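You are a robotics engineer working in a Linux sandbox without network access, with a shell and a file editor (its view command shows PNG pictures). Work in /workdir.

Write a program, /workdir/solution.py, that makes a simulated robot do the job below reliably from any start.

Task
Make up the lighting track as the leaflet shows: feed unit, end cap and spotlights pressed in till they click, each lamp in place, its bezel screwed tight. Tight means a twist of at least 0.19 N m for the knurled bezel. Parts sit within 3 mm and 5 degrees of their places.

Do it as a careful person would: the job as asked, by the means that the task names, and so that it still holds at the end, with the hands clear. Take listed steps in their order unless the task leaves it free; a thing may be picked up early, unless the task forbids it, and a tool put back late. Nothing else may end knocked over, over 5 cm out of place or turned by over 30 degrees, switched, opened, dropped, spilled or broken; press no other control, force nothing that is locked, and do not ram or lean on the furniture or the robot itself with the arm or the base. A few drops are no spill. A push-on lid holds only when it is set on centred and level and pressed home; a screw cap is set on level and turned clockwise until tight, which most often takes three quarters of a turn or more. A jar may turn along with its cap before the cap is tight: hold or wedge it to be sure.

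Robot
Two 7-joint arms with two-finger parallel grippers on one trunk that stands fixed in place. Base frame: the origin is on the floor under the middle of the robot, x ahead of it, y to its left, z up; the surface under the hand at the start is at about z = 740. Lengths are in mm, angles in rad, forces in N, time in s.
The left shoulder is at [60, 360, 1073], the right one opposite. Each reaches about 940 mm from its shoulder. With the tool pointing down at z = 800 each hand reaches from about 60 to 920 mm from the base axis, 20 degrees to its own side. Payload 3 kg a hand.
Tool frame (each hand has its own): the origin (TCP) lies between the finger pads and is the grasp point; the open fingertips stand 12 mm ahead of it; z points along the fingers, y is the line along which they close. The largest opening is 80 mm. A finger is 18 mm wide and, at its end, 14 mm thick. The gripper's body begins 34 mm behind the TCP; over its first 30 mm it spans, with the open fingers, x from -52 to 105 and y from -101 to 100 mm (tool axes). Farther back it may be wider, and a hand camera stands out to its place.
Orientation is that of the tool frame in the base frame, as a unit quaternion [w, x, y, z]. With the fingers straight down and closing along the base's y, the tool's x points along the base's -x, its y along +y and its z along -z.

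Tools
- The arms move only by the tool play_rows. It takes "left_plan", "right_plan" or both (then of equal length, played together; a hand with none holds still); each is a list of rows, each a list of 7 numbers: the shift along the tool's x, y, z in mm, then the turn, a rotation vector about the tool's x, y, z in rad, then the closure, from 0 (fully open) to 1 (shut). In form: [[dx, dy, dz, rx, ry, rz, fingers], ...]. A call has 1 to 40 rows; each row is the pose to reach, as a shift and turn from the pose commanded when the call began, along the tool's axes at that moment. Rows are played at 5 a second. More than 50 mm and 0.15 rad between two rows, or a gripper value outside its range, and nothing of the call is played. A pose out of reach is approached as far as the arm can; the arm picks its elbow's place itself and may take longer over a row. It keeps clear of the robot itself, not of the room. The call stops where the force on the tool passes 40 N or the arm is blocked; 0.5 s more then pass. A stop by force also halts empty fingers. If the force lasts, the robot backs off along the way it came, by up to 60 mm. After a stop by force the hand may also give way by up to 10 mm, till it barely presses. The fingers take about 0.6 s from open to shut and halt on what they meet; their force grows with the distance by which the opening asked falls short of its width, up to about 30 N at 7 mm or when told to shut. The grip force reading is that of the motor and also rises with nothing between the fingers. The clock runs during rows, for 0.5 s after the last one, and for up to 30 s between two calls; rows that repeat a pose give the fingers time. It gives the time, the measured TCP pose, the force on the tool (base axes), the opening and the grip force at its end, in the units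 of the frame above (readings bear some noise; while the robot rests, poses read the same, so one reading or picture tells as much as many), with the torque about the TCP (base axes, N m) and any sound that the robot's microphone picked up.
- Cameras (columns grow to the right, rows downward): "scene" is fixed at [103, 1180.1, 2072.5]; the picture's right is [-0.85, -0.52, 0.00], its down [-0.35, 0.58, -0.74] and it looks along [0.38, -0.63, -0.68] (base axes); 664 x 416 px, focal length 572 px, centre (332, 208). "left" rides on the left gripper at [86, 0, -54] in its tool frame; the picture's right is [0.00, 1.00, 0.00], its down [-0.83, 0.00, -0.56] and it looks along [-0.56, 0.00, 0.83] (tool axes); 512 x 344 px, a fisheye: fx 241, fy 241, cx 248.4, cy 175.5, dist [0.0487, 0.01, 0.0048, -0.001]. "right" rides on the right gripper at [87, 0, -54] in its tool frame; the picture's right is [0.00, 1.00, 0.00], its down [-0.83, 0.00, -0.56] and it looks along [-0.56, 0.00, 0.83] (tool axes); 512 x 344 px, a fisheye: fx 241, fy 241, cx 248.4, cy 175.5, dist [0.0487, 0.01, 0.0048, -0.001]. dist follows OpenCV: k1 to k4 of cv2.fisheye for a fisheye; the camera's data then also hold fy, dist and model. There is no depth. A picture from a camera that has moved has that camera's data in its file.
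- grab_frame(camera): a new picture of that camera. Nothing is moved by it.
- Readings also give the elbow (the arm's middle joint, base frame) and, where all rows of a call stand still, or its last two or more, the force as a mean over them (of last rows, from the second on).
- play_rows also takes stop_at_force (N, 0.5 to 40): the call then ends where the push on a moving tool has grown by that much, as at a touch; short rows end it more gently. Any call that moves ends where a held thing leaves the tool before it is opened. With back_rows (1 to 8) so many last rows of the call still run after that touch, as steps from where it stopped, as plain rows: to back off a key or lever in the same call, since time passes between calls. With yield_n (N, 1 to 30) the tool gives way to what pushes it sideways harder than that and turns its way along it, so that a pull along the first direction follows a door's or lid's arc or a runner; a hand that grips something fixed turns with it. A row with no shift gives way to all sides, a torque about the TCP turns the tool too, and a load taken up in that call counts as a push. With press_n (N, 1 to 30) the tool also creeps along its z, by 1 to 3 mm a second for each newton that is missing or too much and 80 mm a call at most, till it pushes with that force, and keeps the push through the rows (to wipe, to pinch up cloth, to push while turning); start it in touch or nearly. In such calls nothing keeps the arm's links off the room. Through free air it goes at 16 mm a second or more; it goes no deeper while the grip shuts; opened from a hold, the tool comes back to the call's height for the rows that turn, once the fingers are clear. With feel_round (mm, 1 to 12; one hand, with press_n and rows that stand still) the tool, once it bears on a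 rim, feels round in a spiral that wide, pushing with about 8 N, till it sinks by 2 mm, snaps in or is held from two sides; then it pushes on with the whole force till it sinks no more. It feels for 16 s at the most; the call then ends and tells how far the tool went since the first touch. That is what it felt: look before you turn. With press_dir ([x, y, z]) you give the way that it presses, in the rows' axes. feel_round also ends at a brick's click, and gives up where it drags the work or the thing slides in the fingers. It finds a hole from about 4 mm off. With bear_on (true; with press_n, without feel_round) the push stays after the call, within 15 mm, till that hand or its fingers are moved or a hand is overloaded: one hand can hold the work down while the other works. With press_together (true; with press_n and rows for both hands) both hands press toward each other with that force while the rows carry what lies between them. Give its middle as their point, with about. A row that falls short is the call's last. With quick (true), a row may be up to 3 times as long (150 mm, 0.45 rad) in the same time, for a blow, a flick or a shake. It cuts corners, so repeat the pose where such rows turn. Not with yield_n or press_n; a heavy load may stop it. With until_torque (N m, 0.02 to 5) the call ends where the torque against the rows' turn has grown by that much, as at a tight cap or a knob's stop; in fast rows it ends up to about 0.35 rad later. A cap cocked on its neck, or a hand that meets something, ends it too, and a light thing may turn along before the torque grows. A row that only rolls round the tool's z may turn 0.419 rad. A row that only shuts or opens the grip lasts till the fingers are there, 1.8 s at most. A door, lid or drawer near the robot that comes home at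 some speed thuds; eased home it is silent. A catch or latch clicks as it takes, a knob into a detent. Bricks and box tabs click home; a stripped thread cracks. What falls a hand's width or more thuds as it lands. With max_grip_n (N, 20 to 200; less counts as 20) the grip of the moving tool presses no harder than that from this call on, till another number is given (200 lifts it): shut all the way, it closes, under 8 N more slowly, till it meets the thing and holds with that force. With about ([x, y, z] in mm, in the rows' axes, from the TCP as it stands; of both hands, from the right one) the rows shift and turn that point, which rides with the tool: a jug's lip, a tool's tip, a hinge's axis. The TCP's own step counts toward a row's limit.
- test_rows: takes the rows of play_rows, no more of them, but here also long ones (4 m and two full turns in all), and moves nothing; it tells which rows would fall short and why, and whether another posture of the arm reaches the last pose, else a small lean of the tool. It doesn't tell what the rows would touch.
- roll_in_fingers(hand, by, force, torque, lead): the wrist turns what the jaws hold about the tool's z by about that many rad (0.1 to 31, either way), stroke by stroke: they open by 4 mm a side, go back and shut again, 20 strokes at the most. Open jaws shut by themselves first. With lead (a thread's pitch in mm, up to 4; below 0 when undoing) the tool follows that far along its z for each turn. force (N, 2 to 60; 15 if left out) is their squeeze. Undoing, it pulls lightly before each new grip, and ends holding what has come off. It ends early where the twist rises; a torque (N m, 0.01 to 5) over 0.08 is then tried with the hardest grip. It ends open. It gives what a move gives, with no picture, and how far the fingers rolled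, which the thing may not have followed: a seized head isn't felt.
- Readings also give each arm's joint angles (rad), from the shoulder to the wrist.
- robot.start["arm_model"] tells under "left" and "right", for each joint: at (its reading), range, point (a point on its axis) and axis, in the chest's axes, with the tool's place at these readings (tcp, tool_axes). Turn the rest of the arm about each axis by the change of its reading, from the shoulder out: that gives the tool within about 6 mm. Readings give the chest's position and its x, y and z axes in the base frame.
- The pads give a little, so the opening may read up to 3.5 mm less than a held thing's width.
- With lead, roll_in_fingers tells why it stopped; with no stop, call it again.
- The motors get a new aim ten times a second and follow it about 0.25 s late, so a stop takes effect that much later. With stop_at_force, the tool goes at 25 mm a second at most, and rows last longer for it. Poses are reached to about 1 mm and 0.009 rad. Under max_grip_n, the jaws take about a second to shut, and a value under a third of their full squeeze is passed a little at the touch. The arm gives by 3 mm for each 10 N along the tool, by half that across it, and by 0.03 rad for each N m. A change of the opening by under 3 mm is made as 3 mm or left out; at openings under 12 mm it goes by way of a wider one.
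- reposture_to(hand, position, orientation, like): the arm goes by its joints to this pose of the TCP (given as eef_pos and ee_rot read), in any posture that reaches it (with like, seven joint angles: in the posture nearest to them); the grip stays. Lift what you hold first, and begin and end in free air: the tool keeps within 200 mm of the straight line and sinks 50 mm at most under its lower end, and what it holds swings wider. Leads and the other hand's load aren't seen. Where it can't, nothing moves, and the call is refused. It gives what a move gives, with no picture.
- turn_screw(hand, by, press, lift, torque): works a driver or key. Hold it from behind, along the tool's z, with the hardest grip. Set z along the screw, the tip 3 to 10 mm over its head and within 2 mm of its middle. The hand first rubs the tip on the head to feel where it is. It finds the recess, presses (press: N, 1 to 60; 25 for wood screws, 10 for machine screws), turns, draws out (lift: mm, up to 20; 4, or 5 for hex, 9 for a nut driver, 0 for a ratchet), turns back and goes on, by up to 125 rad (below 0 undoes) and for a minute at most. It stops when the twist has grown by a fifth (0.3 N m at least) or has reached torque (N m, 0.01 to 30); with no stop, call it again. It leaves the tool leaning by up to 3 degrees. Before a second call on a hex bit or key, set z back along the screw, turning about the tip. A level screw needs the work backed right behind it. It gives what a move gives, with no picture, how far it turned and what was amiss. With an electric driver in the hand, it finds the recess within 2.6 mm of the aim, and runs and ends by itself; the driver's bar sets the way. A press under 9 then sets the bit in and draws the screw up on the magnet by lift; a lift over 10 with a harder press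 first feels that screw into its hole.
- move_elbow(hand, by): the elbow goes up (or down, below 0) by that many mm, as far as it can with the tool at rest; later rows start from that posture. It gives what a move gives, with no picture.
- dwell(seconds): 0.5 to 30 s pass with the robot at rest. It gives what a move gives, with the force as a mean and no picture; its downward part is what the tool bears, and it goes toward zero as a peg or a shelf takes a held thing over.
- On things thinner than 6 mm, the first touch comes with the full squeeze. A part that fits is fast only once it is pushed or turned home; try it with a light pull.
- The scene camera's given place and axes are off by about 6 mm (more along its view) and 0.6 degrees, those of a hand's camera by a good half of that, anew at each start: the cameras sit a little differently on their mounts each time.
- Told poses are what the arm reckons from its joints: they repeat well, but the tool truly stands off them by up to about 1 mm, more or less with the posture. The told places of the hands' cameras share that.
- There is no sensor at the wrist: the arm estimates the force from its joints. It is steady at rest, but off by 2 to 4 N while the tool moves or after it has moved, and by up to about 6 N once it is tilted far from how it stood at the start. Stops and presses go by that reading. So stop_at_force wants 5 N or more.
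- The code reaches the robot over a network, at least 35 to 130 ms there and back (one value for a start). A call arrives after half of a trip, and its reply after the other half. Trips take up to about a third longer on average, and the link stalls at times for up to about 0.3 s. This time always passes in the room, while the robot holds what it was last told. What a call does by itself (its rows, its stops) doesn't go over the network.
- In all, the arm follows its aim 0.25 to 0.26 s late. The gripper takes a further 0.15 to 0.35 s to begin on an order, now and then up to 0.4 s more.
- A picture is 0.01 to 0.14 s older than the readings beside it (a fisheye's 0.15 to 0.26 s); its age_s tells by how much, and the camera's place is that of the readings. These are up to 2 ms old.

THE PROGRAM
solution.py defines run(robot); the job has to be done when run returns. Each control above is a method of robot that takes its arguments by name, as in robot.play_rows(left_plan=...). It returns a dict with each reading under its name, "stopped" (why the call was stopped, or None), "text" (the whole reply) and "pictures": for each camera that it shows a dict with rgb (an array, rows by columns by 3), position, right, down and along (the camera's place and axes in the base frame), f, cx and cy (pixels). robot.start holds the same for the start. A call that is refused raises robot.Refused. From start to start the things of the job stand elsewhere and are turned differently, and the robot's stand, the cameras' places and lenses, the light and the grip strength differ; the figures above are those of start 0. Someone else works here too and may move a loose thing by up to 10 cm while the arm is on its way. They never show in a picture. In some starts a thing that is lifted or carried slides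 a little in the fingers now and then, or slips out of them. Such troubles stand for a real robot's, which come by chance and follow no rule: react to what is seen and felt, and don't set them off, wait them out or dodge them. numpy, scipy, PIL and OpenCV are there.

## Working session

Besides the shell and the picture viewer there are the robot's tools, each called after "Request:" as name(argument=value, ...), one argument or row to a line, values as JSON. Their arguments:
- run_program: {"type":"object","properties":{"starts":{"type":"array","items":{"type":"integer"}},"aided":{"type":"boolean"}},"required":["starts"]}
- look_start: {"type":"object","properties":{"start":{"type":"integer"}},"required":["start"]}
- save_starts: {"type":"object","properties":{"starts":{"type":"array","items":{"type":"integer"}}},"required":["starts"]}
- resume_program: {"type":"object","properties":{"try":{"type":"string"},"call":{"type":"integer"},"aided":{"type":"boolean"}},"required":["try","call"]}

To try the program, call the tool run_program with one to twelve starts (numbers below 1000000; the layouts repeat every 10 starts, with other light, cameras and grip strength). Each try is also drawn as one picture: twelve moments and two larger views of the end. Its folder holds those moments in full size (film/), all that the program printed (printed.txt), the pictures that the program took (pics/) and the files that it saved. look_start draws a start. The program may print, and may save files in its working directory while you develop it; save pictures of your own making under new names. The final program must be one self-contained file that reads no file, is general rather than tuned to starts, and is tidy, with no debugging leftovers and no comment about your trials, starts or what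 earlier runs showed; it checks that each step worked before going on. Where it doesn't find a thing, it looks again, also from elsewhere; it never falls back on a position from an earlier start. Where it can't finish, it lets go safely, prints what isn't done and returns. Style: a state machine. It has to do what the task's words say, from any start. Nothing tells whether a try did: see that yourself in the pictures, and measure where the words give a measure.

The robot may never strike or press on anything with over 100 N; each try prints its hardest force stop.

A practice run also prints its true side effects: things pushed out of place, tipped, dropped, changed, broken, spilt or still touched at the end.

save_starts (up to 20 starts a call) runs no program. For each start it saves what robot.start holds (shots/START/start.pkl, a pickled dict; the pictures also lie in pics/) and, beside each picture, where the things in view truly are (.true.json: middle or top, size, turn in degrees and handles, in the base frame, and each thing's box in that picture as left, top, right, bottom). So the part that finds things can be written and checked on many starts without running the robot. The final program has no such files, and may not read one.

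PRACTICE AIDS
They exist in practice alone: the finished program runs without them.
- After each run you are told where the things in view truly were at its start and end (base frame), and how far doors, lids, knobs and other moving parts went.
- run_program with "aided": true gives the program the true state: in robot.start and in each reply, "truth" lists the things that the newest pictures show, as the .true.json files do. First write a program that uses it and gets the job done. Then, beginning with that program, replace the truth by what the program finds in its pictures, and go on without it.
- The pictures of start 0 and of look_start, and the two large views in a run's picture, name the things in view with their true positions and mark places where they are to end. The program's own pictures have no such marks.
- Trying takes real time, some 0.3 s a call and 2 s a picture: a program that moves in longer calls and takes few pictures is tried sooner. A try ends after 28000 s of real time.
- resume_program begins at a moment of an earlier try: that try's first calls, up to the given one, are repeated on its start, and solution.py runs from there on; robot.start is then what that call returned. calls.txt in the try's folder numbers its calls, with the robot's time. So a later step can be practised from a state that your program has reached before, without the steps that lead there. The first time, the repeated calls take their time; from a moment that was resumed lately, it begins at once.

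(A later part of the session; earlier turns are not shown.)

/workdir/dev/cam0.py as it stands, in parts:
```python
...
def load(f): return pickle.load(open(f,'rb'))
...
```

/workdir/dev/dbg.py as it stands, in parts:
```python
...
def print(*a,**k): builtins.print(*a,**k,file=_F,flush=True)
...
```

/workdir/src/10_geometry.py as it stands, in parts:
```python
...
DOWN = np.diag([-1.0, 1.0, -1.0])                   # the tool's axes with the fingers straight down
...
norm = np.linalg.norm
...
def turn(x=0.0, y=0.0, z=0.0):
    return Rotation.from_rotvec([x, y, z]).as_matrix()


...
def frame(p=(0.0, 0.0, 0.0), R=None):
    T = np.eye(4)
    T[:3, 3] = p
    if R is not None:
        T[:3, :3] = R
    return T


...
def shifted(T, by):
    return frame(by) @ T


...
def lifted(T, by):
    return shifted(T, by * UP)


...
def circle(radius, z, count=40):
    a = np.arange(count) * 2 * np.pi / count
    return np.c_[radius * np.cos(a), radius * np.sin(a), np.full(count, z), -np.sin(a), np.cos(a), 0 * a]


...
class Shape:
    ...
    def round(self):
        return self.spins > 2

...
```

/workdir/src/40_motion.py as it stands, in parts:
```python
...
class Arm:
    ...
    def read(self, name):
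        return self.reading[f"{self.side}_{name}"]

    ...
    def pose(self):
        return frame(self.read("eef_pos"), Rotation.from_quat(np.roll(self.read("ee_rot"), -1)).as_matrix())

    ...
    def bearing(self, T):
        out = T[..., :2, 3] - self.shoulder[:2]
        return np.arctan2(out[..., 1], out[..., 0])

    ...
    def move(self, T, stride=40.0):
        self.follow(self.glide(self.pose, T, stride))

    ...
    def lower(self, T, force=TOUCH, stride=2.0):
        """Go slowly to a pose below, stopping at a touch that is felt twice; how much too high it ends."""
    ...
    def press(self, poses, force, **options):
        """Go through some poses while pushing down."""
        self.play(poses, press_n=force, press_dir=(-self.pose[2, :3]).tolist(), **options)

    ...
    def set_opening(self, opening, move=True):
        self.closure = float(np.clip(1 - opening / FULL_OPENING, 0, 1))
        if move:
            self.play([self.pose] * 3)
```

```bash
cd /workdir; cat src/60_job.py
```

```text
# ---------------------------------------------------------------------------- the job

LOOKOUTS = ((600, 130), (680, 450))     # x and distance to the arm's own side of the places to look from
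HINT, SEEN, SURE = 0.42, 0.56, 0.68     # scores at which a find is worth a second look, counts, and is beyond doubt
PATIENCE = 24                           # setbacks and relays for one part
SHOW_IN_HAND = (BODY, LAMP, BEZEL)      # of the others the fingers hide too much to better what the grip tells
TIGHT = 0.45                            # N m: what is asked for, plus the noise of the reading
# How far over its seat a part can first touch something.
ENTRY = {FEED: TONGUE, BODY: TONGUE, CAP: TONGUE, LAMP: CUP_RIM - CUP_FLOOR, BEZEL: CUP_FLOOR + 32 - BEZEL_TIGHT}


class State(Enum):
    SURVEY = auto()
    CHOOSE = auto()
    SEARCH = auto()
    APPROACH = auto()
    GRIP = auto()
    CARRY = auto()
    SET_DOWN = auto()
    INSERT = auto()
    PRESS = auto()
    SCREW = auto()
    CHECK = auto()
    RECOVER = auto()
    FINISH = auto()


class Job:
    """The state machine.  Each state is a method that returns the next state or raises a Setback."""

    def __init__(self, robot):
        self.arms = [Arm(robot, "left"), Arm(robot, "right")]
        self.scene = Scene()
        self.arm = self.arms[0]         # the arm at work
        self.part = self.plan = None
        self.hold = None                # the part's pose in the tool frame while it is held
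        self.gripped = None             # the same, as it was when the fingers closed
        self.seat = None                # where the part goes, as last seen
        self.looks = 0                  # at a part since the last one that led to a grip
        self.tries = 0                  # setbacks in the present grip

    def run(self):
        state = State.SURVEY
        while state is not State.FINISH:
            try:
                state = getattr(self, state.name.lower())()
            except Exception as setback:
                thing = self.part or self.scene.track
                print(f"{thing.name}: {setback}")
                thing.setbacks += 1
                state = State.RECOVER
        self.finish()

    # -- moving

    def go(self, arm, target):
        """Bring an arm to a pose, with the other one out of its way."""
        for other in self.arms:
            if other is not arm:
                self.park(other)
        self.arm, arm.parked = arm, False
        arm.follow(self.scene.path(arm, target, None if self.hold is None else self.part, self.hold))

    def park(self, arm):
        if not arm.parked:
            arm.follow(self.scene.path(arm, arm.home))
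            arm.parked = True

    def nearest_arm(self, point):
        return min(self.arms, key=lambda arm: norm(arm.shoulder - point))

    def withdraw(self):
        self.arm.move(backed_off(self.arm.pose, HOVER), 20.0)

    def let_go(self):
        self.part.pose, self.hold = self.arm.pose @ self.hold, None
        self.arm.set_opening(spread(self.arm.opening))

    def tool_for(self, goal):
        """The tool pose that puts the held part at a goal, with the least turn of the hand."""
        now = self.arm.pose @ self.hold
        if self.part.shape.round:
            turned = goal[:3, :3].T @ now[:3, :3]
            goal = spun(goal, np.arctan2(turned[1, 0] - turned[0, 1], turned[0, 0] + turned[1, 1]))
        else:
            goal = min(alike_poses(self.part.shape, goal), key=lambda each: angle_between(each, now))
        return goal @ inv(self.hold)

    def rehearse(self, pick):
        """Ask the robot whether the arm gets to the part and on to its goal."""
        arm, place = self.plan.arm, self.plan.goal @ self.plan.grip
        way = arm.glide(lifted(pick, 100), lifted(place, 60))
        poses = [pick] + way[::len(way) // 12 + 1] + [lifted(place, 60), place]
        short = arm.short_rows(poses)
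        for row in (1, len(poses)):
            if row in short:
                self.part.bad_tools.append(poses[row - 1])
                raise Setback("the arm can't take the grasp")

    # -- looking

    def look_from(self, arm, tool):
        self.go(arm, tool)
        return arm.look()

    def look_round(self, arm, target, distance, angles):
        """Pictures of a place from those of some (roll, lean) that the arm can take."""
        for roll, lean in angles:
            tool = arm.aimed(target, distance, roll, lean)
            if tool is not None:
                with suppress(Setback):
                    yield self.look_from(arm, lifted(tool, max(0, LOWEST_LOOK - tool[2, 3])))

    def look_over_table(self, arms, failures):
        """Pictures of the whole table, from elsewhere after each failure."""
        change = (failures + 1) % 3 - 1
        for arm in arms:
            for x, y in LOOKOUTS:
                side = np.sign(arm.shoulder[1])
                yield self.look_from(arm, frame((x - 70 * abs(change), y * side, 1060), attitude(0.6 * change * side)))

    def calibrate(self, arm):
        """Learn from the track, seen from several sides, how the camera sits on the hand."""
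        track = self.scene.track
        along = np.clip(apply(inv(track.pose), arm.shoulder)[0], -100, 130)
        target = apply(track.pose, (along, 0, TRACK_TOP))
        views = list(self.look_round(arm, target, 240, ((0, -0.3), (1.2, 0), (0, 0.3), (-1.2, 0))))
        slack = (5, 5, 3, 0.004, 0.004, 0.02, 4, 4, 4, 0.012, 0.012, 0.012)
        pose, support, error = best_of([fit_edges(views, TRACK, track.pose @ frame((0, across, 0)), slack,
                                                  self.scene.things(track), (9, 6, 4, 3, 2, 2)) for across in (-5, 0, 5)])
        if len(views) < 3 or support < 0.75:
            return False
        track.pose, arm.mount_error = pose, arm.mount_error @ error
        return True

    def find(self, part, views, least):
        """Look all over some pictures for a part that stands as it is supplied."""
        pose, score = best_of([Search(view, part, self.scene.things(part)).best(upright_rests(part.shape)) for view in views])
        if score >= least:
            part.pose = pose
        return score >= least

    def find_again(self, part, view):
        """Look for a part where it was, then all over the picture."""
        pose, score = Search(view, part, self.scene.things(part), 0.6 * part.tumbled).judge(part.pose)
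        if score >= (0.5 if part.tumbled else 0.64):
            part.pose = pose
            return True
        return not part.tumbled and self.find(part, [view], 0.66)

    def loose_near(self, place, distance):
        return [part for part in self.scene.parts if part is not self.part and not part.done and part.pose is not None
                and norm((part.centre() - place)[:2]) < distance]

    def likely_places(self, part):
        """Places where a missing part may be, the likeliest first; each picture is taken only once it is needed."""
        def seeds(views):
            for view in views:
                yield from Search(view, part, self.scene.things(part)).seeds(TABLE + 25, 2 + part.searches)

        arms = self.arms
        if part.last_seen is not None:
            place = np.r_[part.last_seen[:2], TABLE + 25]
            arms = sorted(arms, key=lambda arm: norm(arm.shoulder - place))
            places = [place, *seeds(self.look_round(arms[0], place, 360, [(0, -0.3)]))]
            yield from sorted(places, key=lambda each: norm(each - place) or 150)
        yield from seeds(self.look_over_table(arms, part.searches - 1))

    def examine(self, part, place, roll):
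        """The best (pose, score) for a part round a place, from close by.  Neighbours that it has knocked away go missing."""
        angles = np.array([(0, -0.45), (1.5, 0), (-1.5, 0), (0, 0.25)]) + (roll, 0)
        views = list(self.look_round(self.nearest_arm(place), place, 260, angles))
        if len(views) < 2:
            return None, 0.0
        for other in self.loose_near(place, 120):
            others = self.scene.things(other)
            fits = [Search(view, other, others, 0.6).judge(other.pose) for view in views if view.shows(other.centre()[None], others)[0]]
            if len(fits) > 1 and best_of(fits)[1] < 0.5:
                other.go_missing(other.centre())
        likely = [part.seat()] + ([] if part.taken_from is None else [part.taken_from])
        return Sighting(views, part, self.scene.things(part)).best(place, likely)

    def see_hold(self, view):
        """Learn from a picture how the part now sits in the fingers; False if it doesn't show."""
        pose, score = fit_held(view, self.part.shape, view.tool @ self.hold)
        if score >= 0.45:
            self.hold = inv(view.tool) @ pose
        return score >= 0.45

    # -- states

    def survey(self):
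        """Find the track, the leaflet and the parts, and calibrate the cameras."""
        scene, track = self.scene, self.scene.track
        views = list(self.look_over_table(self.arms[::-1], track.setbacks))
        pose, support = best_of(map(find_track, views[::2]))
        if support < 0.7:
            raise Setback("it can't be seen")
        track.pose = pose
        behind = apply(pose, (0, 280, 130))
        arm = self.nearest_arm(behind)
        pose, score = find_leaflet(list(self.look_round(arm, behind, 420, [(0, 0.6)])) + views[::2])
        scene.leaflet.pose = pose if score > 0.3 else None
        for part in sorted(scene.parts, key=lambda part: -part.shape.radius):
            self.find(part, views, SEEN)
        calibrated = [self.calibrate(each) for each in sorted(self.arms, key=lambda each: each is arm)]
        if not (all if track.setbacks < 2 else any)(calibrated):
            raise Setback("the cameras can't be calibrated on it")
        for part in self.loose_near(track.centre(), np.inf):
            part.pose, _ = best_of([Search(view, part, scene.things(part)).judge(part.pose) for view in views])
        scene.place_block()
        return State.CHOOSE

    def choose(self):
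        """Pick the next part of the leaflet's present step, and plan its way."""
        scene = self.scene
        open_parts = [part for part in scene.parts if not part.done and part.setbacks + part.relays < PATIENCE]
        ready = [part for part in open_parts if part.needs.done]
        if not ready:
            return State.FINISH
        ready = [part for part in ready if part.rank() == min(map(Thing.rank, ready))]
        for self.part in open_parts:
            if self.part.pose is None and (self.part in ready or self.part.searches == 0):
                return State.SEARCH
        if ready[0].shape is BODY:
            for self.part in open_parts:
                self.plan = early_plan(scene, self.arms, self.part) if self.part.shape.round else None
                if self.plan:
                    return State.APPROACH
        for parts in ([part for part in ready if part.tumbled], [part for part in ready if not part.tumbled]):
            plans = [(Planner(scene, self.arms, part).best(), part) for part in parts]
            if any(plan for plan, _ in plans):
                self.plan, self.part = min(plans, key=lambda pair: pair[0].cost if pair[0] else np.inf)
                return State.APPROACH
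        self.part = min(ready, key=lambda part: part.blocked)
        self.part.blocked += 1
        self.part.go_missing(self.part.centre())
        raise Setback("no grasp is in reach and clear")

    def search(self):
        """Look for a part that may lie in any way: first round the place where it last was, then all over the table."""
        part, examined, (pose, score) = self.part, [], (None, 0.0)
        roll = 0.4 * np.sin(2 * part.searches)
        part.searches += 1
        for place in self.likely_places(part):
            if all(norm(place - other) > 45 for other in examined):
                examined.append(place)
                pose, score = self.examine(part, place, roll)
                if HINT < score < SURE:
                    pose, score = best_of([(pose, score), self.examine(part, apply(pose, part.shape.centre), roll - 0.6)])
                if score >= SEEN:
                    break
        if score < SEEN:
            part.setbacks += 4
            raise Setback("it can't be found")
        part.pose, part.tumbled, part.searches = pose, True, 0
        part.done = (part.fast or part.shape is LAMP) and part.on_seat(5.0 if part.fast else 3.0)
        return State.CHOOSE

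    def approach(self):
        """Hover over the part and look again, for things may have been moved."""
        part, plan, scene = self.part, self.plan, self.scene
        before = part.pose
        plan.arm.set_opening(spread(plan.width), move=False)
        view = self.look_from(plan.arm, backed_off(before @ plan.grip, HOVER))
        if not self.find_again(part, view):
            part.go_missing(part.centre())
            raise Setback("it isn't where it was")
        for other in self.loose_near(part.centre(), 200):
            if not other.tumbled and view.shows(other.centre()[None], [part])[0]:
                self.find_again(other, view)
        pick = part.pose @ plan.grip
        if (norm(part.pose[:3, 3] - before[:3, 3]) < 15 and angle_between(part.pose, before) < 0.1
                and np.isfinite(plan.arm.strain(pick))
                and hand_gap(plan.arm, pick, spread(plan.width), scene.things(part), [scene.block, part.host], 1) > 1):
            self.looks = 0
            self.rehearse(pick)
            return State.GRIP
        self.looks += 1
        if self.looks % 4 == 0:
            raise Setback("its place doesn't settle")
        return State.CHOOSE

    def grip(self):
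        """Go down round the part and close the fingers on it."""
        part, plan, arm = self.part, self.plan, self.arm
        pick = part.pose @ plan.grip
        arm.move(backed_off(pick, min(HOVER, highest(part.shape, part.pose) - lowest(fingers(0), pick) + 8)), 25.0)
        met = arm.lower(pick, 8.0, 4.0) > 2.5
        if not met:
            arm.set_opening(0)
        if met or abs(arm.opening - plan.width) > 5:
            if part.setbacks:
                part.bad_tools.append(pick)
                part.go_missing(part.centre())
            raise Setback("the fingers met something" if met else f"the fingers closed to {arm.opening:.0f} mm")
        self.hold = inv(arm.pose) @ part.pose
        self.hold[1, 3] -= apply(self.hold, plan.grip[:3, 3])[1]
        self.gripped = self.hold
        seated = part.needs.done and part.shape is not LAMP and part.on_seat(6.0)
        self.seat, self.tries = part.seat(), 0
        part.taken_from, part.pose = part.pose, None
        arm.sounds.clear()
        if seated:
            return State.SCREW if part.shape is BEZEL else State.PRESS
        return State.CARRY

    def carry(self):
        plan = self.plan
        self.go(plan.arm, lifted(plan.goal @ plan.grip, ENTRY[self.part.shape] + 20 if plan.final else 45))
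        if plan.final and abs(plan.arm.opening - plan.width) > 6:
            raise Setback("it has shifted in the fingers")
        return State.INSERT if plan.final else State.SET_DOWN

    def set_down(self):
        """Lower the part till it touches the table, and let go."""
        part, goal = self.part, self.plan.goal
        seen = part.shape not in SHOW_IN_HAND or self.see_hold(self.arm.look())
        height = self.arm.lower(lifted(self.tool_for(goal), -12)) - 12
        if height > 10 and self.tries < 4:
            raise Setback("its stop isn't free")
        self.let_go()
        part.pose, part.tumbled = frame((*part.pose[:2, 3], goal[2, 3]), goal[:3, :3]), False
        part.relays += 1
        if self.tries or not seen or abs(height) > 4 or goal[2, 2] < 0.999:
            part.go_missing(part.centre())
        self.withdraw()
        return State.CHOOSE

    def insert(self):
        """See the part and its seat in one picture, line them up and go down till it bears on the seat."""
        part, arm, host = self.part, self.arm, self.part.host
        view = arm.look()
        if (self.tries or part.shape in SHOW_IN_HAND) and not self.see_hold(view):
            raise Setback("it doesn't show in the fingers")
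        others = self.scene.things(host) + [replace(part, pose=view.tool @ self.hold)]
        slack = (1.2, 1.2, 0.6, 0.002, 0.002, 0.003 if host.shape is TRACK else 0.02)
        pose, support, _ = fit_edges([view], host.shape, host.pose, slack, others, (4, 3, 2, 2))
        self.seat = (pose if support > 0.5 else host.pose) @ frame(part.place)
        target = self.tool_for(self.seat)
        if part.shape is LAMP:
            target = lifted(target, max(0, apply(host.pose, (0, 0, CUP_RIM))[2] + 2 - lowest(fingers(0), target)))
        if hand_gap(arm, lifted(target, 4), arm.opening, self.scene.things(), [host, part.needs], 0) <= 0:
            raise Setback("as it sits in the fingers, there is no room for the hand")
        arm.settle(lifted(self.tool_for(self.seat), ENTRY[part.shape] + 5), apply(self.hold, (0, 0, part.shape.bounds.low[2])))
        arm.sounds.clear()
        arm.lower(lifted(target, 0 if part.shape is LAMP else -3))

        def height():
            return arm.pose[2, 3] - target[2, 3]

        if not part.shape.round and 4 < height() < TONGUE - 3:
            arm.push(-height() - 3, 14.0)
        if height() > (14 if part.shape is BEZEL else 4):
            arm.press([arm.pose] * 5, 10.0, feel_round=5)
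        if height() > {BEZEL: 14, LAMP: 4}.get(part.shape, 8):
            raise Setback(f"it is stuck {height():.0f} mm over its seat")
        if part.shape is LAMP:
            self.let_go()
        return {LAMP: State.CHECK, BEZEL: State.SCREW}.get(part.shape, State.PRESS)

    def press(self):
        """Press the part in till it clicks.  If no click is heard, try it with a light pull."""
        arm, part = self.arm, self.part
        for force in (26.0, 32.0):
            if not arm.heard("snap"):
                arm.push(-22, force)
        level = (arm.pose @ self.hold)[2, 3] - self.seat[2, 3] < 3
        part.fast = arm.heard("snap") or (level and arm.push(6, 10.0))
        if not part.fast:
            raise Setback("it doesn't click")
        self.let_go()
        return State.CHECK

    def screw(self):
        """Start the bezel on its thread, then turn it till it is tight."""
        arm, part = self.arm, self.part

        def start_thread():
            start = arm.pose
            arm.press([nudged(start, self.seat[:3, 3], np.eye(3), np.r_[0, 0, 0, -0.1 * k * UP]) for k in range(1, 13)], 6.0)
            return (arm.pose @ self.hold)[2, 3] - self.seat[2, 3] < THREAD_TRAVEL + 2.5

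        if not start_thread():
            arm.press([arm.pose] * 5, 8.0, feel_round=3)
            if (arm.pose @ self.hold)[2, 3] - self.seat[2, 3] > THREAD_TRAVEL + 2.5:
                raise Setback("it doesn't take on the thread")
        self.let_go()
        arm.settle(frame(apply(self.seat, (0, 0, 18 + THREAD_TRAVEL)), attitude(arm.bearing(arm.pose) + arm.roll(arm.pose))))
        for _ in range(4):
            rolled, stopped = arm.twist(16.0, TIGHT, THREAD_PITCH)
            part.fast = stopped and rolled < 1.0
            if part.fast:
                break
        arm.set_opening(spread(self.plan.width))
        if not part.fast:
            part.go_missing(part.centre())
            raise Setback("it doesn't get tight")
        return State.CHECK

    def check(self):
        """Draw back and see that the part sits on its seat."""
        part = self.part
        self.withdraw()
        slack = (1.5, 1.5, 1.5, 0.01, 0.01, 0 if part.shape.round else 0.02)
        part.pose, support, _ = fit_edges([self.arm.look()], part.shape, self.seat, slack, self.scene.things(part), (5, 3, 2, 2))
        if support < 0.55 or not part.on_seat(5.0 if part.fast else 3.5):
            part.go_missing(part.centre())
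            raise Setback("it doesn't show on its seat")
        part.done = True
        return State.CHOOSE

    def recover(self):
        """Get clear after a setback, and go on from what is left."""
        arm, part = self.arm, self.part
        if part is None:
            return State.SURVEY if self.scene.track.setbacks < 3 else State.FINISH
        if part.setbacks > PATIENCE + 5:
            return State.FINISH
        if self.hold is not None:
            arm.set_opening(0)
            if arm.opening > 6:
                self.hold, self.tries = self.gripped, self.tries + 1
                if self.tries > 1:
                    self.plan = way_down(self.scene, arm, part, self.hold, self.tries - 2)
                return State.CARRY
            self.hold = None
            part.go_missing((arm.pose @ inv(self.plan.grip) @ frame(part.shape.centre))[:3, 3])
        elif arm.closure == 1:
            arm.set_opening(spread(arm.opening))
        if arm.pose[2, 3] < LOWEST_LOOK:
            self.withdraw()
        arm.set_opening(FULL_OPENING, move=False)
        return State.CHOOSE

    def finish(self):
        """Let go of what is still held, take the hands away and tell what is left."""
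        with suppress(Setback):
            if self.hold is not None:
                self.arm.lower(lifted(self.arm.pose, TABLE + 15 - self.arm.pose[2, 3]), 8.0, 5.0)
                self.let_go()
                self.withdraw()
        for arm in self.arms:
            with suppress(Setback):
                self.park(arm)
        left = [part.name for part in self.scene.parts if not part.done]
        print("Not done: " + ", ".join(left) if left else "The track is made up.")


def run(robot):
    Job(robot).run()
```

```bash
cd /workdir; cat dev/dbg.py; cat dev/off.py; cat dev/t24.py; cat dev/t23.py; cat dev/sb.sh; ls runs/017_start53 | head -20; ls runs/017_start53/film
```

```text
import pickle, time as _time, traceback, os, builtins
_START=int((__import__('re').findall(r'start(\d+)',os.getcwd()) or [-1])[-1]); _F=open('log.txt','w')
def print(*a,**k): builtins.print(*a,**k,file=_F,flush=True)
np.set_printoptions(precision=1,suppress=True,linewidth=200)
_KIND={'track feed unit':FEED,'track end cap':CAP,'spotlight body':BODY,'lamp module':LAMP,'knurled bezel':BEZEL}
_LOG={'views':[],'job':None,'truth':None,'state':'','n':0}
class _Spy:
    def __init__(s,r): s._r=r; s.start=r.start; s.Refused=r.Refused
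    def __getattr__(s,name):
        f=getattr(s._r,name)
        def g(**k):
            r=f(**k); _LOG['n']+=1
            if name=='test_rows':
                if 'short' in r['text']: print('    test',r['text'][:250])
            elif name=='grab_frame': _LOG['truth']=r.get('truth'); _LOG['pic']=r['pictures'][k['camera']]
            else:
                h=k.get('hand') or ('left' if 'left_plan' in k else 'right')
                extra=[x[:160] for x in r['text'].split('\n') if not x.startswith(('stops so far','clock','left_','right_','chest','left j','right j'))]
                _LOG.setdefault('calls',[]).append((_LOG['n'],_LOG['state'],name,k,{a:b for a,b in r.items() if a.startswith(h) or a in('clock','stopped','heard')}))
                opt={a:b for a,b in k.items() if 'plan' not in a and a not in('press_dir','hand')}
                if extra or opt: print(f"    #{_LOG['n']} {h[0]} {name[:4]} {list(opt.values())} z{r[h+'_eef_pos'][2]} F{r[h+'_wrist_force']} Mz{r[h+'_moment'][2]} w{r[h+'_gripper_width']} g{r[h+'_grasp_force']}",*extra,sep=' | ')
            return r
        return g
def _err(shape,T):
    L=[t for t in (_LOG['truth'] or []) if _KIND.get(t['name']) is shape]
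    if not L or T is None: return ''
    c=apply(T,shape.centre); t=min(L,key=lambda t:norm(c-t['centre'])); k=1 if shape is CAP else 2
    return f"err{c-t['centre']}"+('' if shape.round else f" yaw{np.degrees(wrap(k*(np.arctan2(T[1,0],T[0,0])-np.radians(t['yaw'])))/k):.1f}")+f" tilt{np.degrees(np.arccos(min(1,T[2,2]))):.1f}/{t['tilt']}"
_look=Arm.look
def _look2(a):
    v=_look(a); j=_LOG['job']; v.n=len(_LOG['views'])
    rec=dict(_LOG['pic']); rec.update(side=a.side,tool=a.pose,opening=a.opening,mount=a.mount_error,truth=_LOG['truth'],state=_LOG['state'],call=_LOG['n'],part=j.part and j.part.name,hold=j.hold,
        poses={t.name:(t.pose,t.done) for t in j.scene.things()})
    _LOG['views'].append(1); rec['rgb']=cv2.imencode('.png',rec['rgb'])[1]; pickle.dump(rec,open(f'v{v.n:03d}.pkl','wb')); return v
Arm.look=_look2
_fit=fit_edges
def fit_edges(views,shape,T,*a,**k):
    r=_fit(views,shape,T,*a,**k)
    import sys; who=sys._getframe(1).f_code.co_name
    if who=='<listcomp>': who=sys._getframe(2).f_code.co_name
    if who in('insert','check','calibrate','screw') and views:
        d=r[0][:3,3]-T[:3,3]
        print(f"    fit {who} v{views[0].n} q{r[1]:.2f} d{d} rot{np.degrees(turn_vector(r[0][:3,:3]@T[:3,:3].T))} "+(_err(shape,r[0]) if shape is not TRACK else f"at{r[0][:3,3]}")+(f" mount{r[2][:3,3]}{np.degrees(turn_vector(r[2][:3,:3]))}" if who=='calibrate' else ''))
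    return r
_judge=Search.judge
def _judge2(s,T,*a):
    r=_judge(s,T,*a)
    import sys; f=sys._getframe(1)
    if f.f_code.co_name=='find_again' and (f.f_locals['part'] is _LOG['job'].part or r[1]<.64): print(f"    judge {f.f_locals['part'].name} v{s.view.n} q{r[1]:.2f} d{r[0][:3,3]-T[:3,3]} {_err(s.shape,r[0])}")
    return r
Search.judge=_judge2
_find=Job.find
def _find2(j,part,views,least):
    r=_find(j,part,views,least)
    if _LOG['state']!='survey' or not r: print(f"    find {part.name} v{views[0].n} {r} {part.pose[:3,3] if r else ''} {_err(part.shape,part.pose) if r else ''}")
    return r
Job.find=_find2
_held=fit_held
def fit_held(view,shape,T):
    r=_held(view,shape,T); R=view.tool[:3,:3]
    print(f"    held v{view.n} q{r[1]:.2f} d{R.T@(r[0][:3,3]-T[:3,3])} rot{np.degrees(R.T@turn_vector(r[0][:3,:3]@T[:3,:3].T))} "+_err(shape,r[0])); return r
_examine=Job.examine
def _examine2(j,part,place,roll):
    n=len(_LOG['views']); t=_time.process_time(); r=_examine(j,part,place,roll)
    print(f"    examine {part.name} v{n}-{len(_LOG['views'])-1} near{place} q{r[1]:.2f} {'' if r[0] is None else apply(r[0],part.shape.centre)} {_err(part.shape,r[0])} cpu{_time.process_time()-t:.0f}"); return r
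Job.examine=_examine2
def _wrap(name):
    f=getattr(Job,name)
    def g(j):
        _LOG['state']=name; P=j.plan
        if name=='approach':
            A=j.part.pose@P.grip; print(f"APPROACH {j.part.name} #{_LOG['n']} t{j.arm.reading['clock']} {P.arm.side} {'seat' if P.final else P.goal[:2,3]} at{j.part.pose[:3,3]} c{P.cost:.2f} z{P.grip[2,3]:.0f} w{P.width} tilt{tilt_of(A):.2f}/{tilt_of(P.goal@P.grip):.2f} roll{P.arm.roll(A):.1f}/{P.arm.roll(P.goal@P.grip):.1f} up{j.part.pose[2,2]:.2f}/{P.goal[2,2]:.2f} cpu{_time.process_time():.0f}")
        elif name not in('choose',): print(f"  {name} #{_LOG['n']}")
        try: r=f(j)
        except Setback: raise
        except Exception: print(traceback.format_exc()); builtins.print('BUG'); raise
        if name=='grip': print(f"    width {j.arm.opening} force {j.arm.read('grasp_force')} hold{j.hold[:3,3]}")
        return r
    setattr(Job,name,g)
for _s in State: _wrap(_s.name.lower())
def run(robot):
    t0=_time.time(); j=Job(_Spy(robot)); _LOG['job']=j; 
    try: j.run()
    except Exception: print(traceback.format_exc()); raise
    finally: builtins.print(os.getcwd(),'undone',[p.name for p in j.scene.parts if not p.done],'setbacks',{p.name:p.setbacks for p in j.scene.parts if p.setbacks}); pickle.dump(_LOG['calls'],open('calls.pkl','wb'))
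    print('real',round(_time.time()-t0),'cpu',round(_time.process_time()),'pictures',len(_LOG['views']))
import sys,glob,json,pickle,time,os
for f in sorted(glob.glob('/workdir/src/[1-8]*.py')): exec(compile(open(f).read(),f,'exec'))
sys.path.insert(0,'/workdir/dev'); from mont import mont
np.set_printoptions(precision=2,suppress=True,linewidth=170)
class FakeArm:
    def __init__(s,h): s.side=h; s.mount_error=np.eye(4)
def mkview(p,h,read,arm=None):
    a=arm or FakeArm(h); q=read[h+'_ee_rot']; a.pose=frame(read[h+'_eef_pos'],Rotation.from_quat([*q[1:],q[0]]).as_matrix()); a.opening=read[h+'_gripper_width']
    return View(p,a)
def loadv(f,h,arm=None):
    p=pickle.load(open(f,'rb')); return mkview(p,h,p['read'],arm)
def draw(view,items,sc=2):
    im=cv2.resize(np.clip(view.rgb[...,::-1],0,255).astype(np.uint8),None,fx=sc,fy=sc,interpolation=cv2.INTER_CUBIC)
    for shape,T in items:
        px=view.edges_of(shape,T,())[1] if shape.lines else view.project(apply(T,shape.skin))
        for q in px: cv2.circle(im,tuple(int(a) for a in np.round(q*sc+(sc-1)/2)),1,(0,255,0),-1)
    return np.ascontiguousarray(im[::-1,::-1])
KIND={'track feed unit':FEED,'track end cap':CAP,'spotlight body':BODY,'lamp module':LAMP,'knurled bezel':BEZEL}
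def yawof(T): return np.degrees(np.arctan2(T[1,0],T[0,0]))
def rec(run,n):
    "recorded view -> (view, record, things)"
    r=pickle.load(open(f'/workdir/runs/{run}/v{n:03d}.pkl','rb')); r['rgb']=cv2.imdecode(r['rgb'],1)
    a=FakeArm(r['side']); a.pose=r['tool']; a.opening=r['opening']; a.mount_error=r['mount']
    S=Scene()
    for t in [S.track,S.leaflet,S.block]+S.parts:
        if t.name in r['poses']: t.pose,t.done=r['poses'][t.name]
    r['P']=next((p for p in S.parts if p.name==r['part']),None)
    return View(r,a),r,S
def crop(view,im,point,w,h,sc):
    c=view.project(np.array(point,float))*sc; c=np.array(im.shape[1::-1])-c
    return cv2.getRectSubPix(im,(w,h),tuple(map(float,c)))
exec(open('/workdir/dev/t8.py').read().split("if __name__")[0])
import collections
def why(run,n,name,pose=None):
    s=int(run.split('start')[1]); rb=Rb(); rb.start=pickle.load(open(f'/workdir/shots/{s%10+10}/start.pkl','rb')); arms=[Arm(rb,h) for h in('left','right')]
    v,r,S=rec(run,n); P=next(p for p in S.parts if p.name==name)
    if pose is not None: P.pose=pose
    P.tumbled=True
    return arms,S,P
def report(arms,S,P):
    st=Planner(S,arms,P).start; out=[]
    print(P.name,P.centre(),P.pose[:3,2],len(st.numbers),'leaflet',S.leaflet.pose[:3,3],S.leaflet.pose[:3,0])
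    for num in st.numbers[::max(1,len(st.numbers)//300)]:
        a,k=st.option(num)
        for i in np.nonzero(st.strains[num]<np.inf)[0]:
            T=st.poses[i]@st.tools[k]; g={}
            for t in S.things(P):
                if norm(t.centre()-T[:3,3])>400: continue
                g[t.name+' palm']=gap_between(PALM,T,t.shape,t.pose); g[t.name+' wrist']=t.shape.distance(t.pose,a.wrist(T)[None])[0]-WRIST_RADIUS
                g[t.name+' finger']=gap_between(fingers(round(spread(st.widths[k]))),T,t.shape,t.pose)
            out.append((round(min(g.values())),min(g,key=g.get),a.side,round(tilt_of(T),2),round(float(a.roll(T)),1),T[:3,3].round(),round(norm(a.wrist(T)-a.shoulder))))
    for o in sorted(out,key=lambda o:-o[0])[:6]: print('  ',*o)
if __name__=='__main__':
    report(*why('017_start53',49,'gold bezel',frame((875,37,740))))
    report(*why('017_start47',44,'black spotlight'))
# synthetic drops: planner completeness
exec(open('/workdir/dev/t8.py').read().split("if __name__")[0])
UPS={FEED:[(0,1,0),(0,1,0),(1,0,0),(0,0,1),(0,.66,.75),(0,.7,-.7),(.5,0,-.87)],BODY:[(0,1,0),(.3,.954,0),(-.3,.954,0),(0,0,-1)],
     CAP:[(0,0,1),(0,1,0),(0,-1,0),(-1,0,0),(0,0,-1),(1,0,0)],LAMP:[(0,0,1),(1,0,0),(1,0,0),(0,0,-1)],BEZEL:[(0,0,1),(1,0,0),(0,0,-1),(0,0,-1)]}
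def case(seed):
    rng=np.random.default_rng(seed); s=10+seed%10; arms,S=scene_of(s)
    order=sorted(S.parts,key=lambda p:(p.step,rng.random())); i=int(rng.integers(len(order))); P=order[i]
    for p in order[:i]: p.pose=p.seat(); p.done=True
    up=np.array(UPS[P.shape][rng.integers(len(UPS[P.shape]))],float); up/=norm(up)
    R=turn(z=rng.uniform(0,6.28))@Rotation.align_vectors([UP],[up])[0].as_matrix()
    def gap(T): return min(gap_between(P.shape,T,t.shape,t.pose) for t in S.things(P))
    a,b=P.centre(),P.seat()[:3,3]
    while True:
        f=rng.choice([0,rng.random()]); spot=a+f*(b-a)+rng.normal(0,35,3)
        T=resting(P.shape,R,spot)
        if gap(T)>0 and in_workspace(spot): break
    if P.shape.round and abs(up[2])<.1:      # rolls till it meets something
        way=np.cross(R[:,2],UP)*rng.choice([-1,1])
        for _ in range(int(rng.uniform(0,75))):
            if gap(shifted(T,2*way))<=0 or not in_workspace(T[:3,3]+2*way): break
            T=shifted(T,2*way)
    P.pose=T; P.tumbled=True
    return s,arms,S,P,up,gap(T)
if __name__=='__main__':
  for seed in map(int,sys.argv[1:]):
    s,arms,S,P,up,g=case(seed); out=''; t0=time.time(); c=P.centre()
    for leg in range(6):
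        pl=Planner(S,arms,P).best()
        if pl is None: out+=' > NONE'; break
        A=P.pose@pl.grip; out+=f" > {pl.arm.side[0]}{upset(pl.goal[2,2])} c{pl.cost:.1f} t{tilt_of(A):.1f}/{tilt_of(pl.goal@pl.grip):.1f}"
        if pl.final: break
        P.pose=pl.goal
    print(seed,f"{P.name:15s}",c[:2].round(),up,f'gap{g:.0f}',out,f'[{time.time()-t0:.0f}]',flush=True)
#!/bin/bash
# setbacks and searches of runs
for r in "$@"; do echo "== $r"; python3 /workdir/dev/log.py $r/log.txt | grep -E "^[a-z]+ [a-z]+: |^track|examine|FORCED|Error|test |^real|out of reach|heard: (pop|crack|thud)" | cut -c1-175; done
calls.pkl
calls.txt
film
film.png
log.txt
pics
printed.txt
solution.py
v000.pkl
v001.pkl
v002.pkl
v003.pkl
v004.pkl
v005.pkl
v006.pkl
v007.pkl
v008.pkl
v009.pkl
v010.pkl
v011.pkl
00_0s.png
01_56s.png
02_94s.png
03_154s.png
04_243s.png
05_312s.png
06_443s.png
07_593s.png
08_855s.png
09_1203s.png
10_1344s.png
11_1492s.png
```

```bash
cd /workdir; export OMP_NUM_THREADS=1 OPENBLAS_NUM_THREADS=1; timeout 300 python3 dev/t24.py; python3 - <<'E'
import cv2,pickle,numpy as np
im=cv2.imread('runs/017_start53/film/04_243s.png'); print(im.shape)
a=cv2.imread('start0/pics/000_scene.png'); print(a.shape)
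s=pickle.load(open('shots/10/start.pkl','rb')); print(s['arm_model']['left'])
cv2.imwrite('v/a.png',cv2.resize(s['pictures']['scene']['rgb'][...,::-1],None,fx=2,fy=2,interpolation=cv2.INTER_CUBIC))
E
```

```text
gold bezel [875.    37.   754.35] [0. 0. 1.] 35 leaflet [905. 313. 740.] [-0.31 -0.95  0.  ]
   -8 gold spotlight wrist left 0.71 -2.5 [865.  34. 768.] 712
   -8 gold spotlight wrist left 0.79 -2.5 [865.  34. 768.] 709
   -8 gold spotlight wrist left 0.86 -2.5 [865.  34. 768.] 706
   -8 gold spotlight wrist left 0.94 -2.5 [865.  34. 768.] 704
   -9 gold spotlight wrist left 1.02 -2.5 [868.  35. 766.] 705
   -11 gold spotlight wrist left 0.79 -2.5 [870.  36. 766.] 713
black spotlight [829.6  152.59 763.28] [-0.17 -0.99 -0.01] 359 leaflet [924. 112. 740.] [ 0.08 -1.    0.  ]
   -1 white spotlight palm left 0.63 -1.5 [825. 132. 771.] 696
   -1 track palm left 0.56 -1.5 [827. 140. 767.] 695
   -1 track palm left 0.56 1.6 [827. 140. 767.] 695
   -1 white spotlight palm left 0.63 1.6 [825. 132. 771.] 696
   -2 white spotlight palm left 0.56 -1.5 [825. 132. 771.] 694
   -2 white spotlight palm left 0.41 -1.5 [826. 136. 771.] 690
(400, 640, 3)
(416, 664, 3)
{'at': [0.32481, 0.33336, 0.05707, 1.73119, -0.02147, 1.07757, 0.38921], 'range': [[-2.86234, 2.86234], [-1.72788, 1.72788], [-2.86234, 2.86234], [0.10472, 3.03687], [-2.86234, 2.86234], [-0.57596, 3.12414], [-3.64774, 2.07694]], 'point': [[60.0, 360.0, 0.0], [60.0, 360.0, 0.0], [158.0, 327.0, 298.6], [230.2, 297.7, 271.7], [580.1, 156.4, 162.6], [580.1, 156.4, 162.6], [661.5, 123.0, 55.6]], 'axis': [[0.0, 0.0, -1.0], [0.3191, 0.9477, 0.0], [-0.31, 0.1044, -0.945], [0.3696, 0.929, -0.0186], [-0.8152, 0.3338, 0.4733], [0.3791, 0.9254, 0.0003], [-0.0003, -0.0003, 1.0]], 'slides': [False, False, False, False, False, False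, False], 'tcp': [661.6, 123.1, -44.4], 'tool_axes': [[-1.0, -0.0003, -0.0003], [-0.0003, 1.0, 0.0003], [0.0003, 0.0003, -1.0]]}
```

View /workdir/v/a.png

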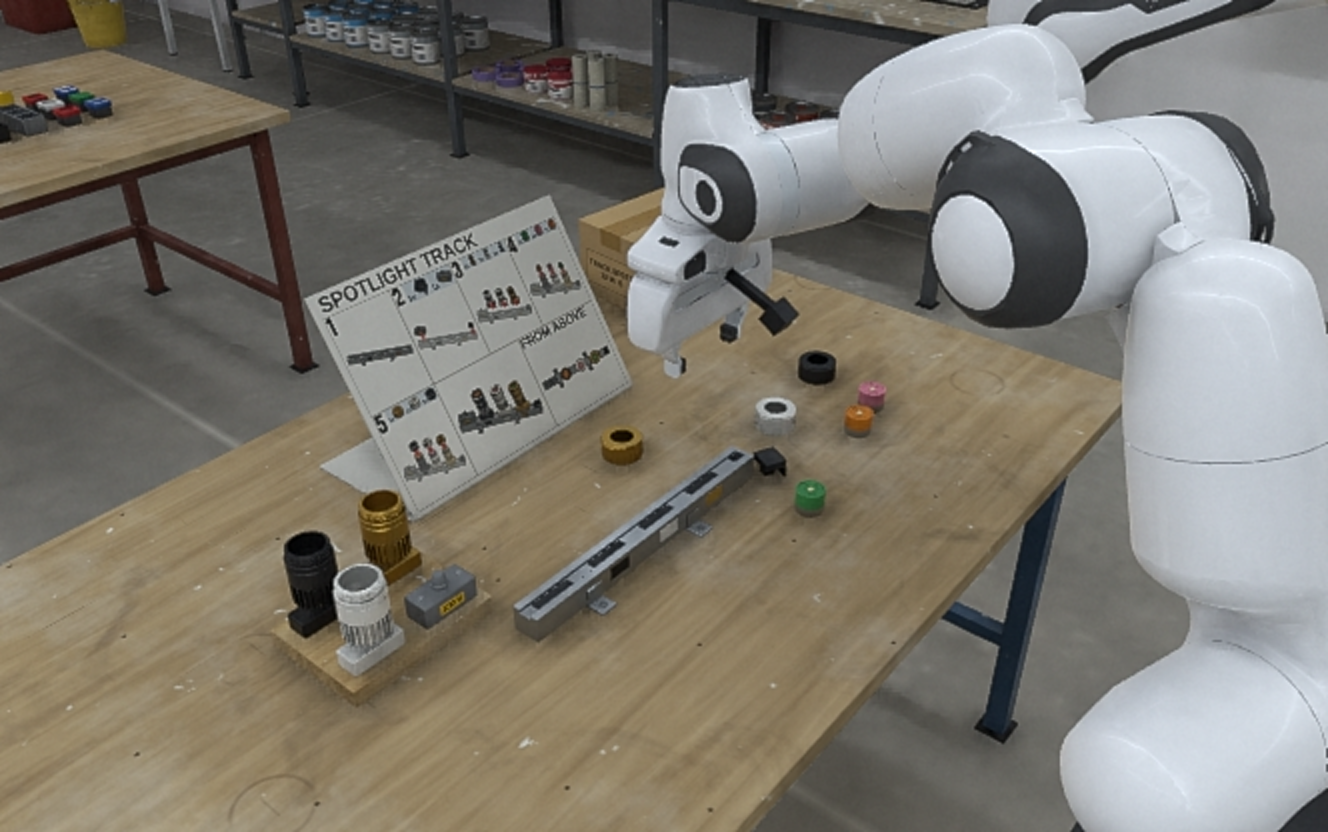

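```bash
cd /workdir; export OMP_NUM_THREADS=1 OPENBLAS_NUM_THREADS=1; cat dev/build.py; cat dev/t8.py | head -30; cat dev/drop.py; python3 - <<'E'
import cv2,pickle,numpy as np,json
ims=[]
for n in (10,13):
    s=pickle.load(open(f'shots/{n}/start.pkl','rb')); p=s['pictures']['scene']; im=cv2.resize(p['rgb'][...,::-1],None,fx=3,fy=3,interpolation=cv2.INTER_CUBIC)
    R=np.array([p['right'],p['down'],p['along']]); pr=lambda X:(lambda q:(q[:2]/q[2]*p['f']+[p['cx'],p['cy']])*3+1)(R@(X-np.array(p['position'])))
    for h in('left','right'):
        m=s['arm_model'][h]; w=np.array(m['point'][5])+s['chest position']; a=np.array(m['axis'][5]); u=np.cross(a,[0,0,1.]); v=np.cross(a,u)
        for d,c in((-50,(255,0,0)),(0,(0,255,0)),(125,(0,0,255))):
            for t in np.arange(0,6.28,.2): cv2.circle(im,tuple(pr(w+d*a+50*(np.cos(t)*u+np.sin(t)*v)).astype(int).tolist()),2,c,-1)
    ims.append(im[0:600,700:1900])
cv2.imwrite('v/a.png',cv2.resize(np.vstack(ims),None,fx=.8,fy=.8))
print(json.load(open('shots/10/pics/000_scene.true.json')) if 0 else '')
E
```

```text
import sys,glob
# build.py [extra files...]  -> solution.py
core=''.join(open(f).read().rstrip('\n')+'\n\n\n' for f in sorted(glob.glob('/workdir/src/[1-9]*.py'))).rstrip('\n')+'\n'
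open('/workdir/solution.py','w').write(core+''.join('\n\n'+open(f).read() for f in sys.argv[1:]))
exec(open('/workdir/dev/off.py').read())
class Rb: pass
COL={}
def scene_of(s):
    D=f'/workdir/runs/012_start{s}/'; rb=Rb(); rb.start=pickle.load(open(f'/workdir/shots/{s}/start.pkl','rb'))
    arms=[Arm(rb,h) for h in('left','right')]
    f=f'/workdir/dev/scene{s}.pkl'; S=Scene()
    if not os.path.exists(f):
        V=[loadv(D+n+'.pkl',h) for n,h in(('l0','left'),('r0','right'),('l2','left'))]; V1=loadv(D+'l1.pkl','left')
        truth={(t['name'],tuple(t['centre'])):t for n in('l0','r0','l2') for t in pickle.load(open(D+n+'.pkl','rb'))['truth']}.values()
        T,q=find_track(V[0]); S.track.pose=frame((725,round(T[1,3]/50)*50,740),turn(z=-np.pi/2)); S.leaflet.pose=find_leaflet([V1,V[0]])[0]
        for p in sorted(S.parts,key=lambda p:(-p.shape.radius,p.colour!='gold')):
            p.pose,sc=max((Search(v,p,S.things()).best(upright_rests(p.shape)) for v in V),key=lambda f:f[1])
            t=min((t for t in truth if KIND.get(t['name']) is p.shape),key=lambda t:norm(p.centre()[:2]-t['centre'][:2]))
            R=turn(z=np.radians(t['yaw'])); p.pose=frame((*(np.array(t['centre'])-R@p.shape.centre)[:2],upright_rests(p.shape)[0][2,3]),R)
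        st=[p for p in S.parts if p.shape in(BODY,FEED)]
        S.block.pose=frame((*np.mean([p.pose[:2,3] for p in st],0),TABLE),st[0].pose[:3,:3])
        pickle.dump({t.name:t.pose for t in S.things()},open(f,'wb'))
    d=pickle.load(open(f,'rb'))
    for t in [S.track,S.leaflet,S.block]+S.parts: t.pose=d[t.name]
    return arms,S
def desc(S,p,P):
    if P is None: return 'NONE'
    a=P.arm; A=p.pose@P.grip; B=P.goal@P.grip
    return f"{a.side[0]} {'' if P.final else 'relay'+str(P.goal[:2,3].round())} c{P.cost:.2f} z{P.grip[2,3]:.0f} w{P.width:.0f} tilt{tilt_of(A):.2f} roll{a.roll(A):.1f}/{a.roll(B):.1f} gap{hand_gap(a,A,P.width+PLAY,S.things(p),[S.block]):.0f}/{hand_gap(a,B,P.width+PLAY,S.things(p),[S.block,p.host,p.needs]):.0f}"
if __name__=='__main__':
  for s in map(int,sys.argv[1:]):
    arms,S=scene_of(s); print('==',s)
    for step in range(1,6):
        todo=[p for p in S.parts if p.step==step]

_rng=np.random.default_rng(_START if _START>=0 else None); _dropped=set()
_carry=Job.carry
def _carry2(j):
    plan=j.plan
    if j.part.name in _dropped or _rng.random()>_PDROP[j.part.shape]: return _carry(j)
    _dropped.add(j.part.name)
    poses=j.scene.path(plan.arm,lifted(plan.goal@plan.grip,ENTRY[j.part.shape]+20 if plan.final else 45),j.part,j.hold)
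    n=int(_rng.integers(min(4,len(poses)),len(poses)+1)); plan.arm.follow(poses[:n])
    print('FORCED DROP',j.part.name,plan.arm.pose[:3,3]); plan.arm.set_opening(80); plan.arm.play([plan.arm.pose]*4)
    raise Setback('forced drop')
Job.carry=_carry2
_PDROP={FEED:.5,CAP:.5,BODY:.25,LAMP:.2,BEZEL:.2}
```

View /workdir/v/a.png

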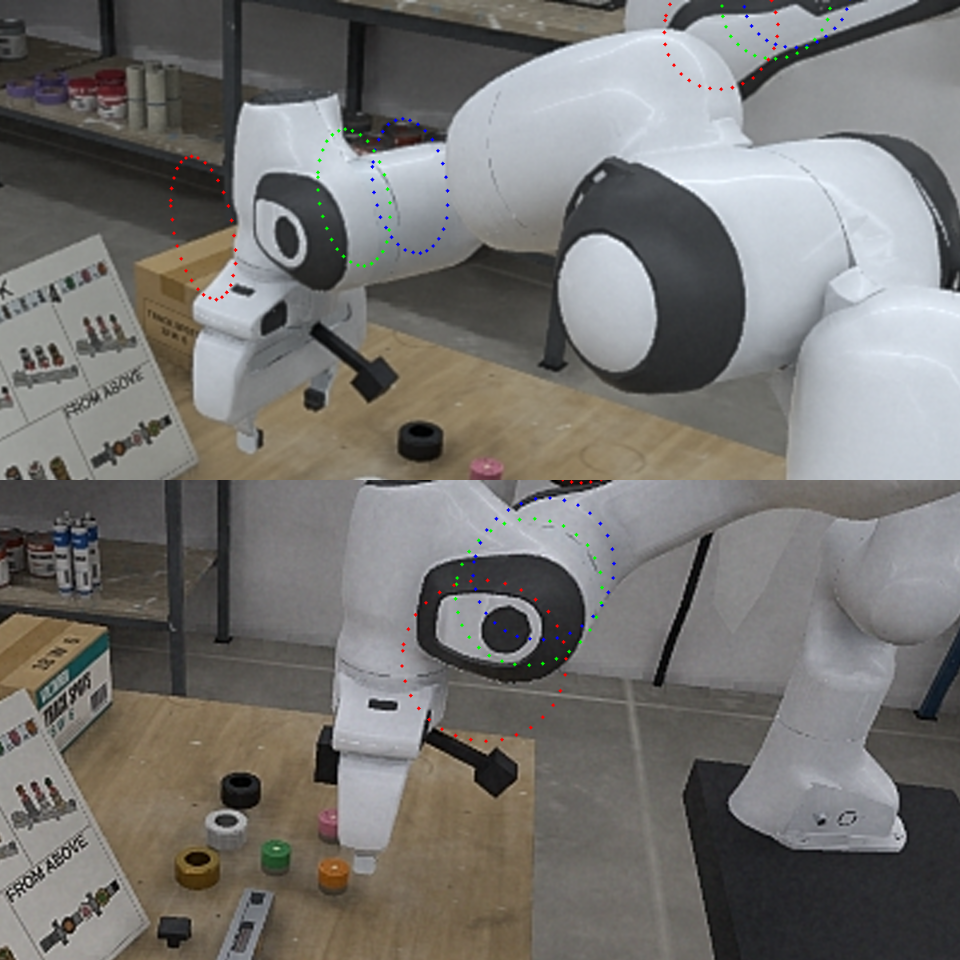

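```bash
cd /workdir; export OMP_NUM_THREADS=1 OPENBLAS_NUM_THREADS=1; python3 - <<'E'
import cv2,pickle,numpy as np,json
ims=[]
for n in range(10,20):
    s=pickle.load(open(f'shots/{n}/start.pkl','rb')); p=s['pictures']['scene']; im=cv2.resize(p['rgb'][...,::-1],None,fx=2,fy=2,interpolation=cv2.INTER_CUBIC)
    R=np.array([p['right'],p['down'],p['along']]); pr=lambda X:(lambda q:(q[:2]/q[2]*p['f']+[p['cx'],p['cy']])*2+.5)(R@(X-np.array(p['position'])))
    m=s['arm_model']['right']; w=np.array(m['point'][5])+s['chest position']; a=np.array(m['axis'][5]); u=np.cross(a,[0,0,1.]); v=np.cross(a,u)
    for d,c in((-125,(255,0,0)),(0,(0,255,0)),(55,(0,0,255))):
        for t in np.arange(0,6.28,.2): cv2.circle(im,tuple(pr(w+d*a+50*(np.cos(t)*u+np.sin(t)*v)).astype(int).tolist()),1,c,-1)
    c=pr(w); print(n,p['position'],c.round())
    if 60<c[1] and 60<c[0]<1270: ims.append(cv2.getRectSubPix(im,(380,320),tuple(map(float,c))))
ims=(ims*3)[:3]
cv2.imwrite('v/a.png',np.hstack(ims))
E
cat > dev/exp8.py <<'E'
np.set_printoptions(precision=1,suppress=True,linewidth=200)
def run(robot):
    L=Arm(robot,'left'); R_=Arm(robot,'right')
    def truth(name,near):
        T=robot.grab_frame(camera='scene')['truth']+robot.grab_frame(camera=arm.side)['truth']
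        return min((t for t in T if t['name']==name),key=lambda t:norm(np.array(t['centre'])-near))
    def show(t): return np.array(t['centre']),t['yaw'],t['tilt']
    def drag(name,near,lean,way,off=(0,0,0),force=8.0,roll=0.0):
        t=truth(name,near); c=np.array(t['centre']); top=c[2]+{'spotlight body':26,'knurled bezel':14.3,'lamp module':15.8,'track end cap':13.8,'track feed unit':20}[name]
        b=arm.bearing(frame(c)); Rt=turn(z=b)@turn(y=-lean)@turn(z=roll)@DOWN
        T=frame(np.r_[c[:2],top]+off,Rt); T=T@frame((0,0,-12))
        arm.set_opening(0,move=False); arm.move(lifted(arm.pose,1000-arm.pose[2,3])); arm.move(lifted(T,1000-T[2,3])); arm.move(lifted(T,22))
        h=arm.lower(lifted(T,-10))
        s=arm.pose; n=20
        arm.press([shifted(s,np.array(way)*k/n) for k in range(1,n+1)],force)
        print(name,'lean',lean,'F',force,'touch',round(h-10,1),'moved',arm.pose[:3,3]-s[:3,3],arm.read('wrist_force'),arm.reading['stopped'])
        arm.move(lifted(arm.pose,80)); u=truth(name,c+np.array(way)/2); print('    ',show(t),'->',show(u),'d',np.array(u['centre'])-c); return np.array(u['centre'])
    arm=R_
    c=drag('knurled bezel',(830,-20,754),0.5,(-10,60,0),(-18,-8,0))
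    c=drag('knurled bezel',c,0.6,(-30,40,0),(0,0,0),5.0)
    c=drag('lamp module',(620,-20,756),0.3,(-60,0,0))
    c=drag('lamp module',c,0.0,(0,60,0),force=5.0)
    c=drag('lamp module',c,0.6,(0,-60,0),force=12.0)
    R_.move(lifted(R_.pose,200)); R_.move(R_.home); arm=L
    t=truth('spotlight body',(730,500,800)); c=np.array(t['centre']); print(show(t))
    T=frame((c[0],c[1],843),turn(z=arm.bearing(frame(c)))@DOWN); L.set_opening(80); L.move(lifted(T,120)); L.move(T); L.set_opening(0); L.move(lifted(T,120))
    T=frame((560,330,832),turn(y=-0.7)@DOWN); L.move(lifted(T,130)); L.move(T); L.set_opening(80); L.move(lifted(T,130))
    c=np.array((560,330,766))
    for k,(lean,way,roll) in enumerate(((0.3,(60,0,0),0),(0.5,(0,60,0),0),(0.3,(-60,0,0),1.5),(0.0,(0,-60,0),0))):
        c=drag('spotlight body',c,lean,way,roll=roll)
E
python3 dev/build.py dev/exp8.py
```

```text
10 [  27.2  960.2 1605.5] [1113.    2.]
11 [ 738.1  888.1 1500.8] [ 804. -118.]
12 [ 338.9  979.  1887. ] [1109.  -89.]
13 [ 540.7  987.4 1473.3] [942. -66.]
14 [ 439.3 1135.8 1670.5] [896. -94.]
15 [ 446.8  668.8 1687.1] [1027.  -63.]
16 [-162.9 1349.6 1924.5] [939.  81.]
17 [ 601.8 -703.4 1436.7] [ 23. 170.]
18 [ 814.6 -623.3 1476. ] [-83. 179.]
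19 [  42.6  594.8 1397.8] [1191.   21.]
```

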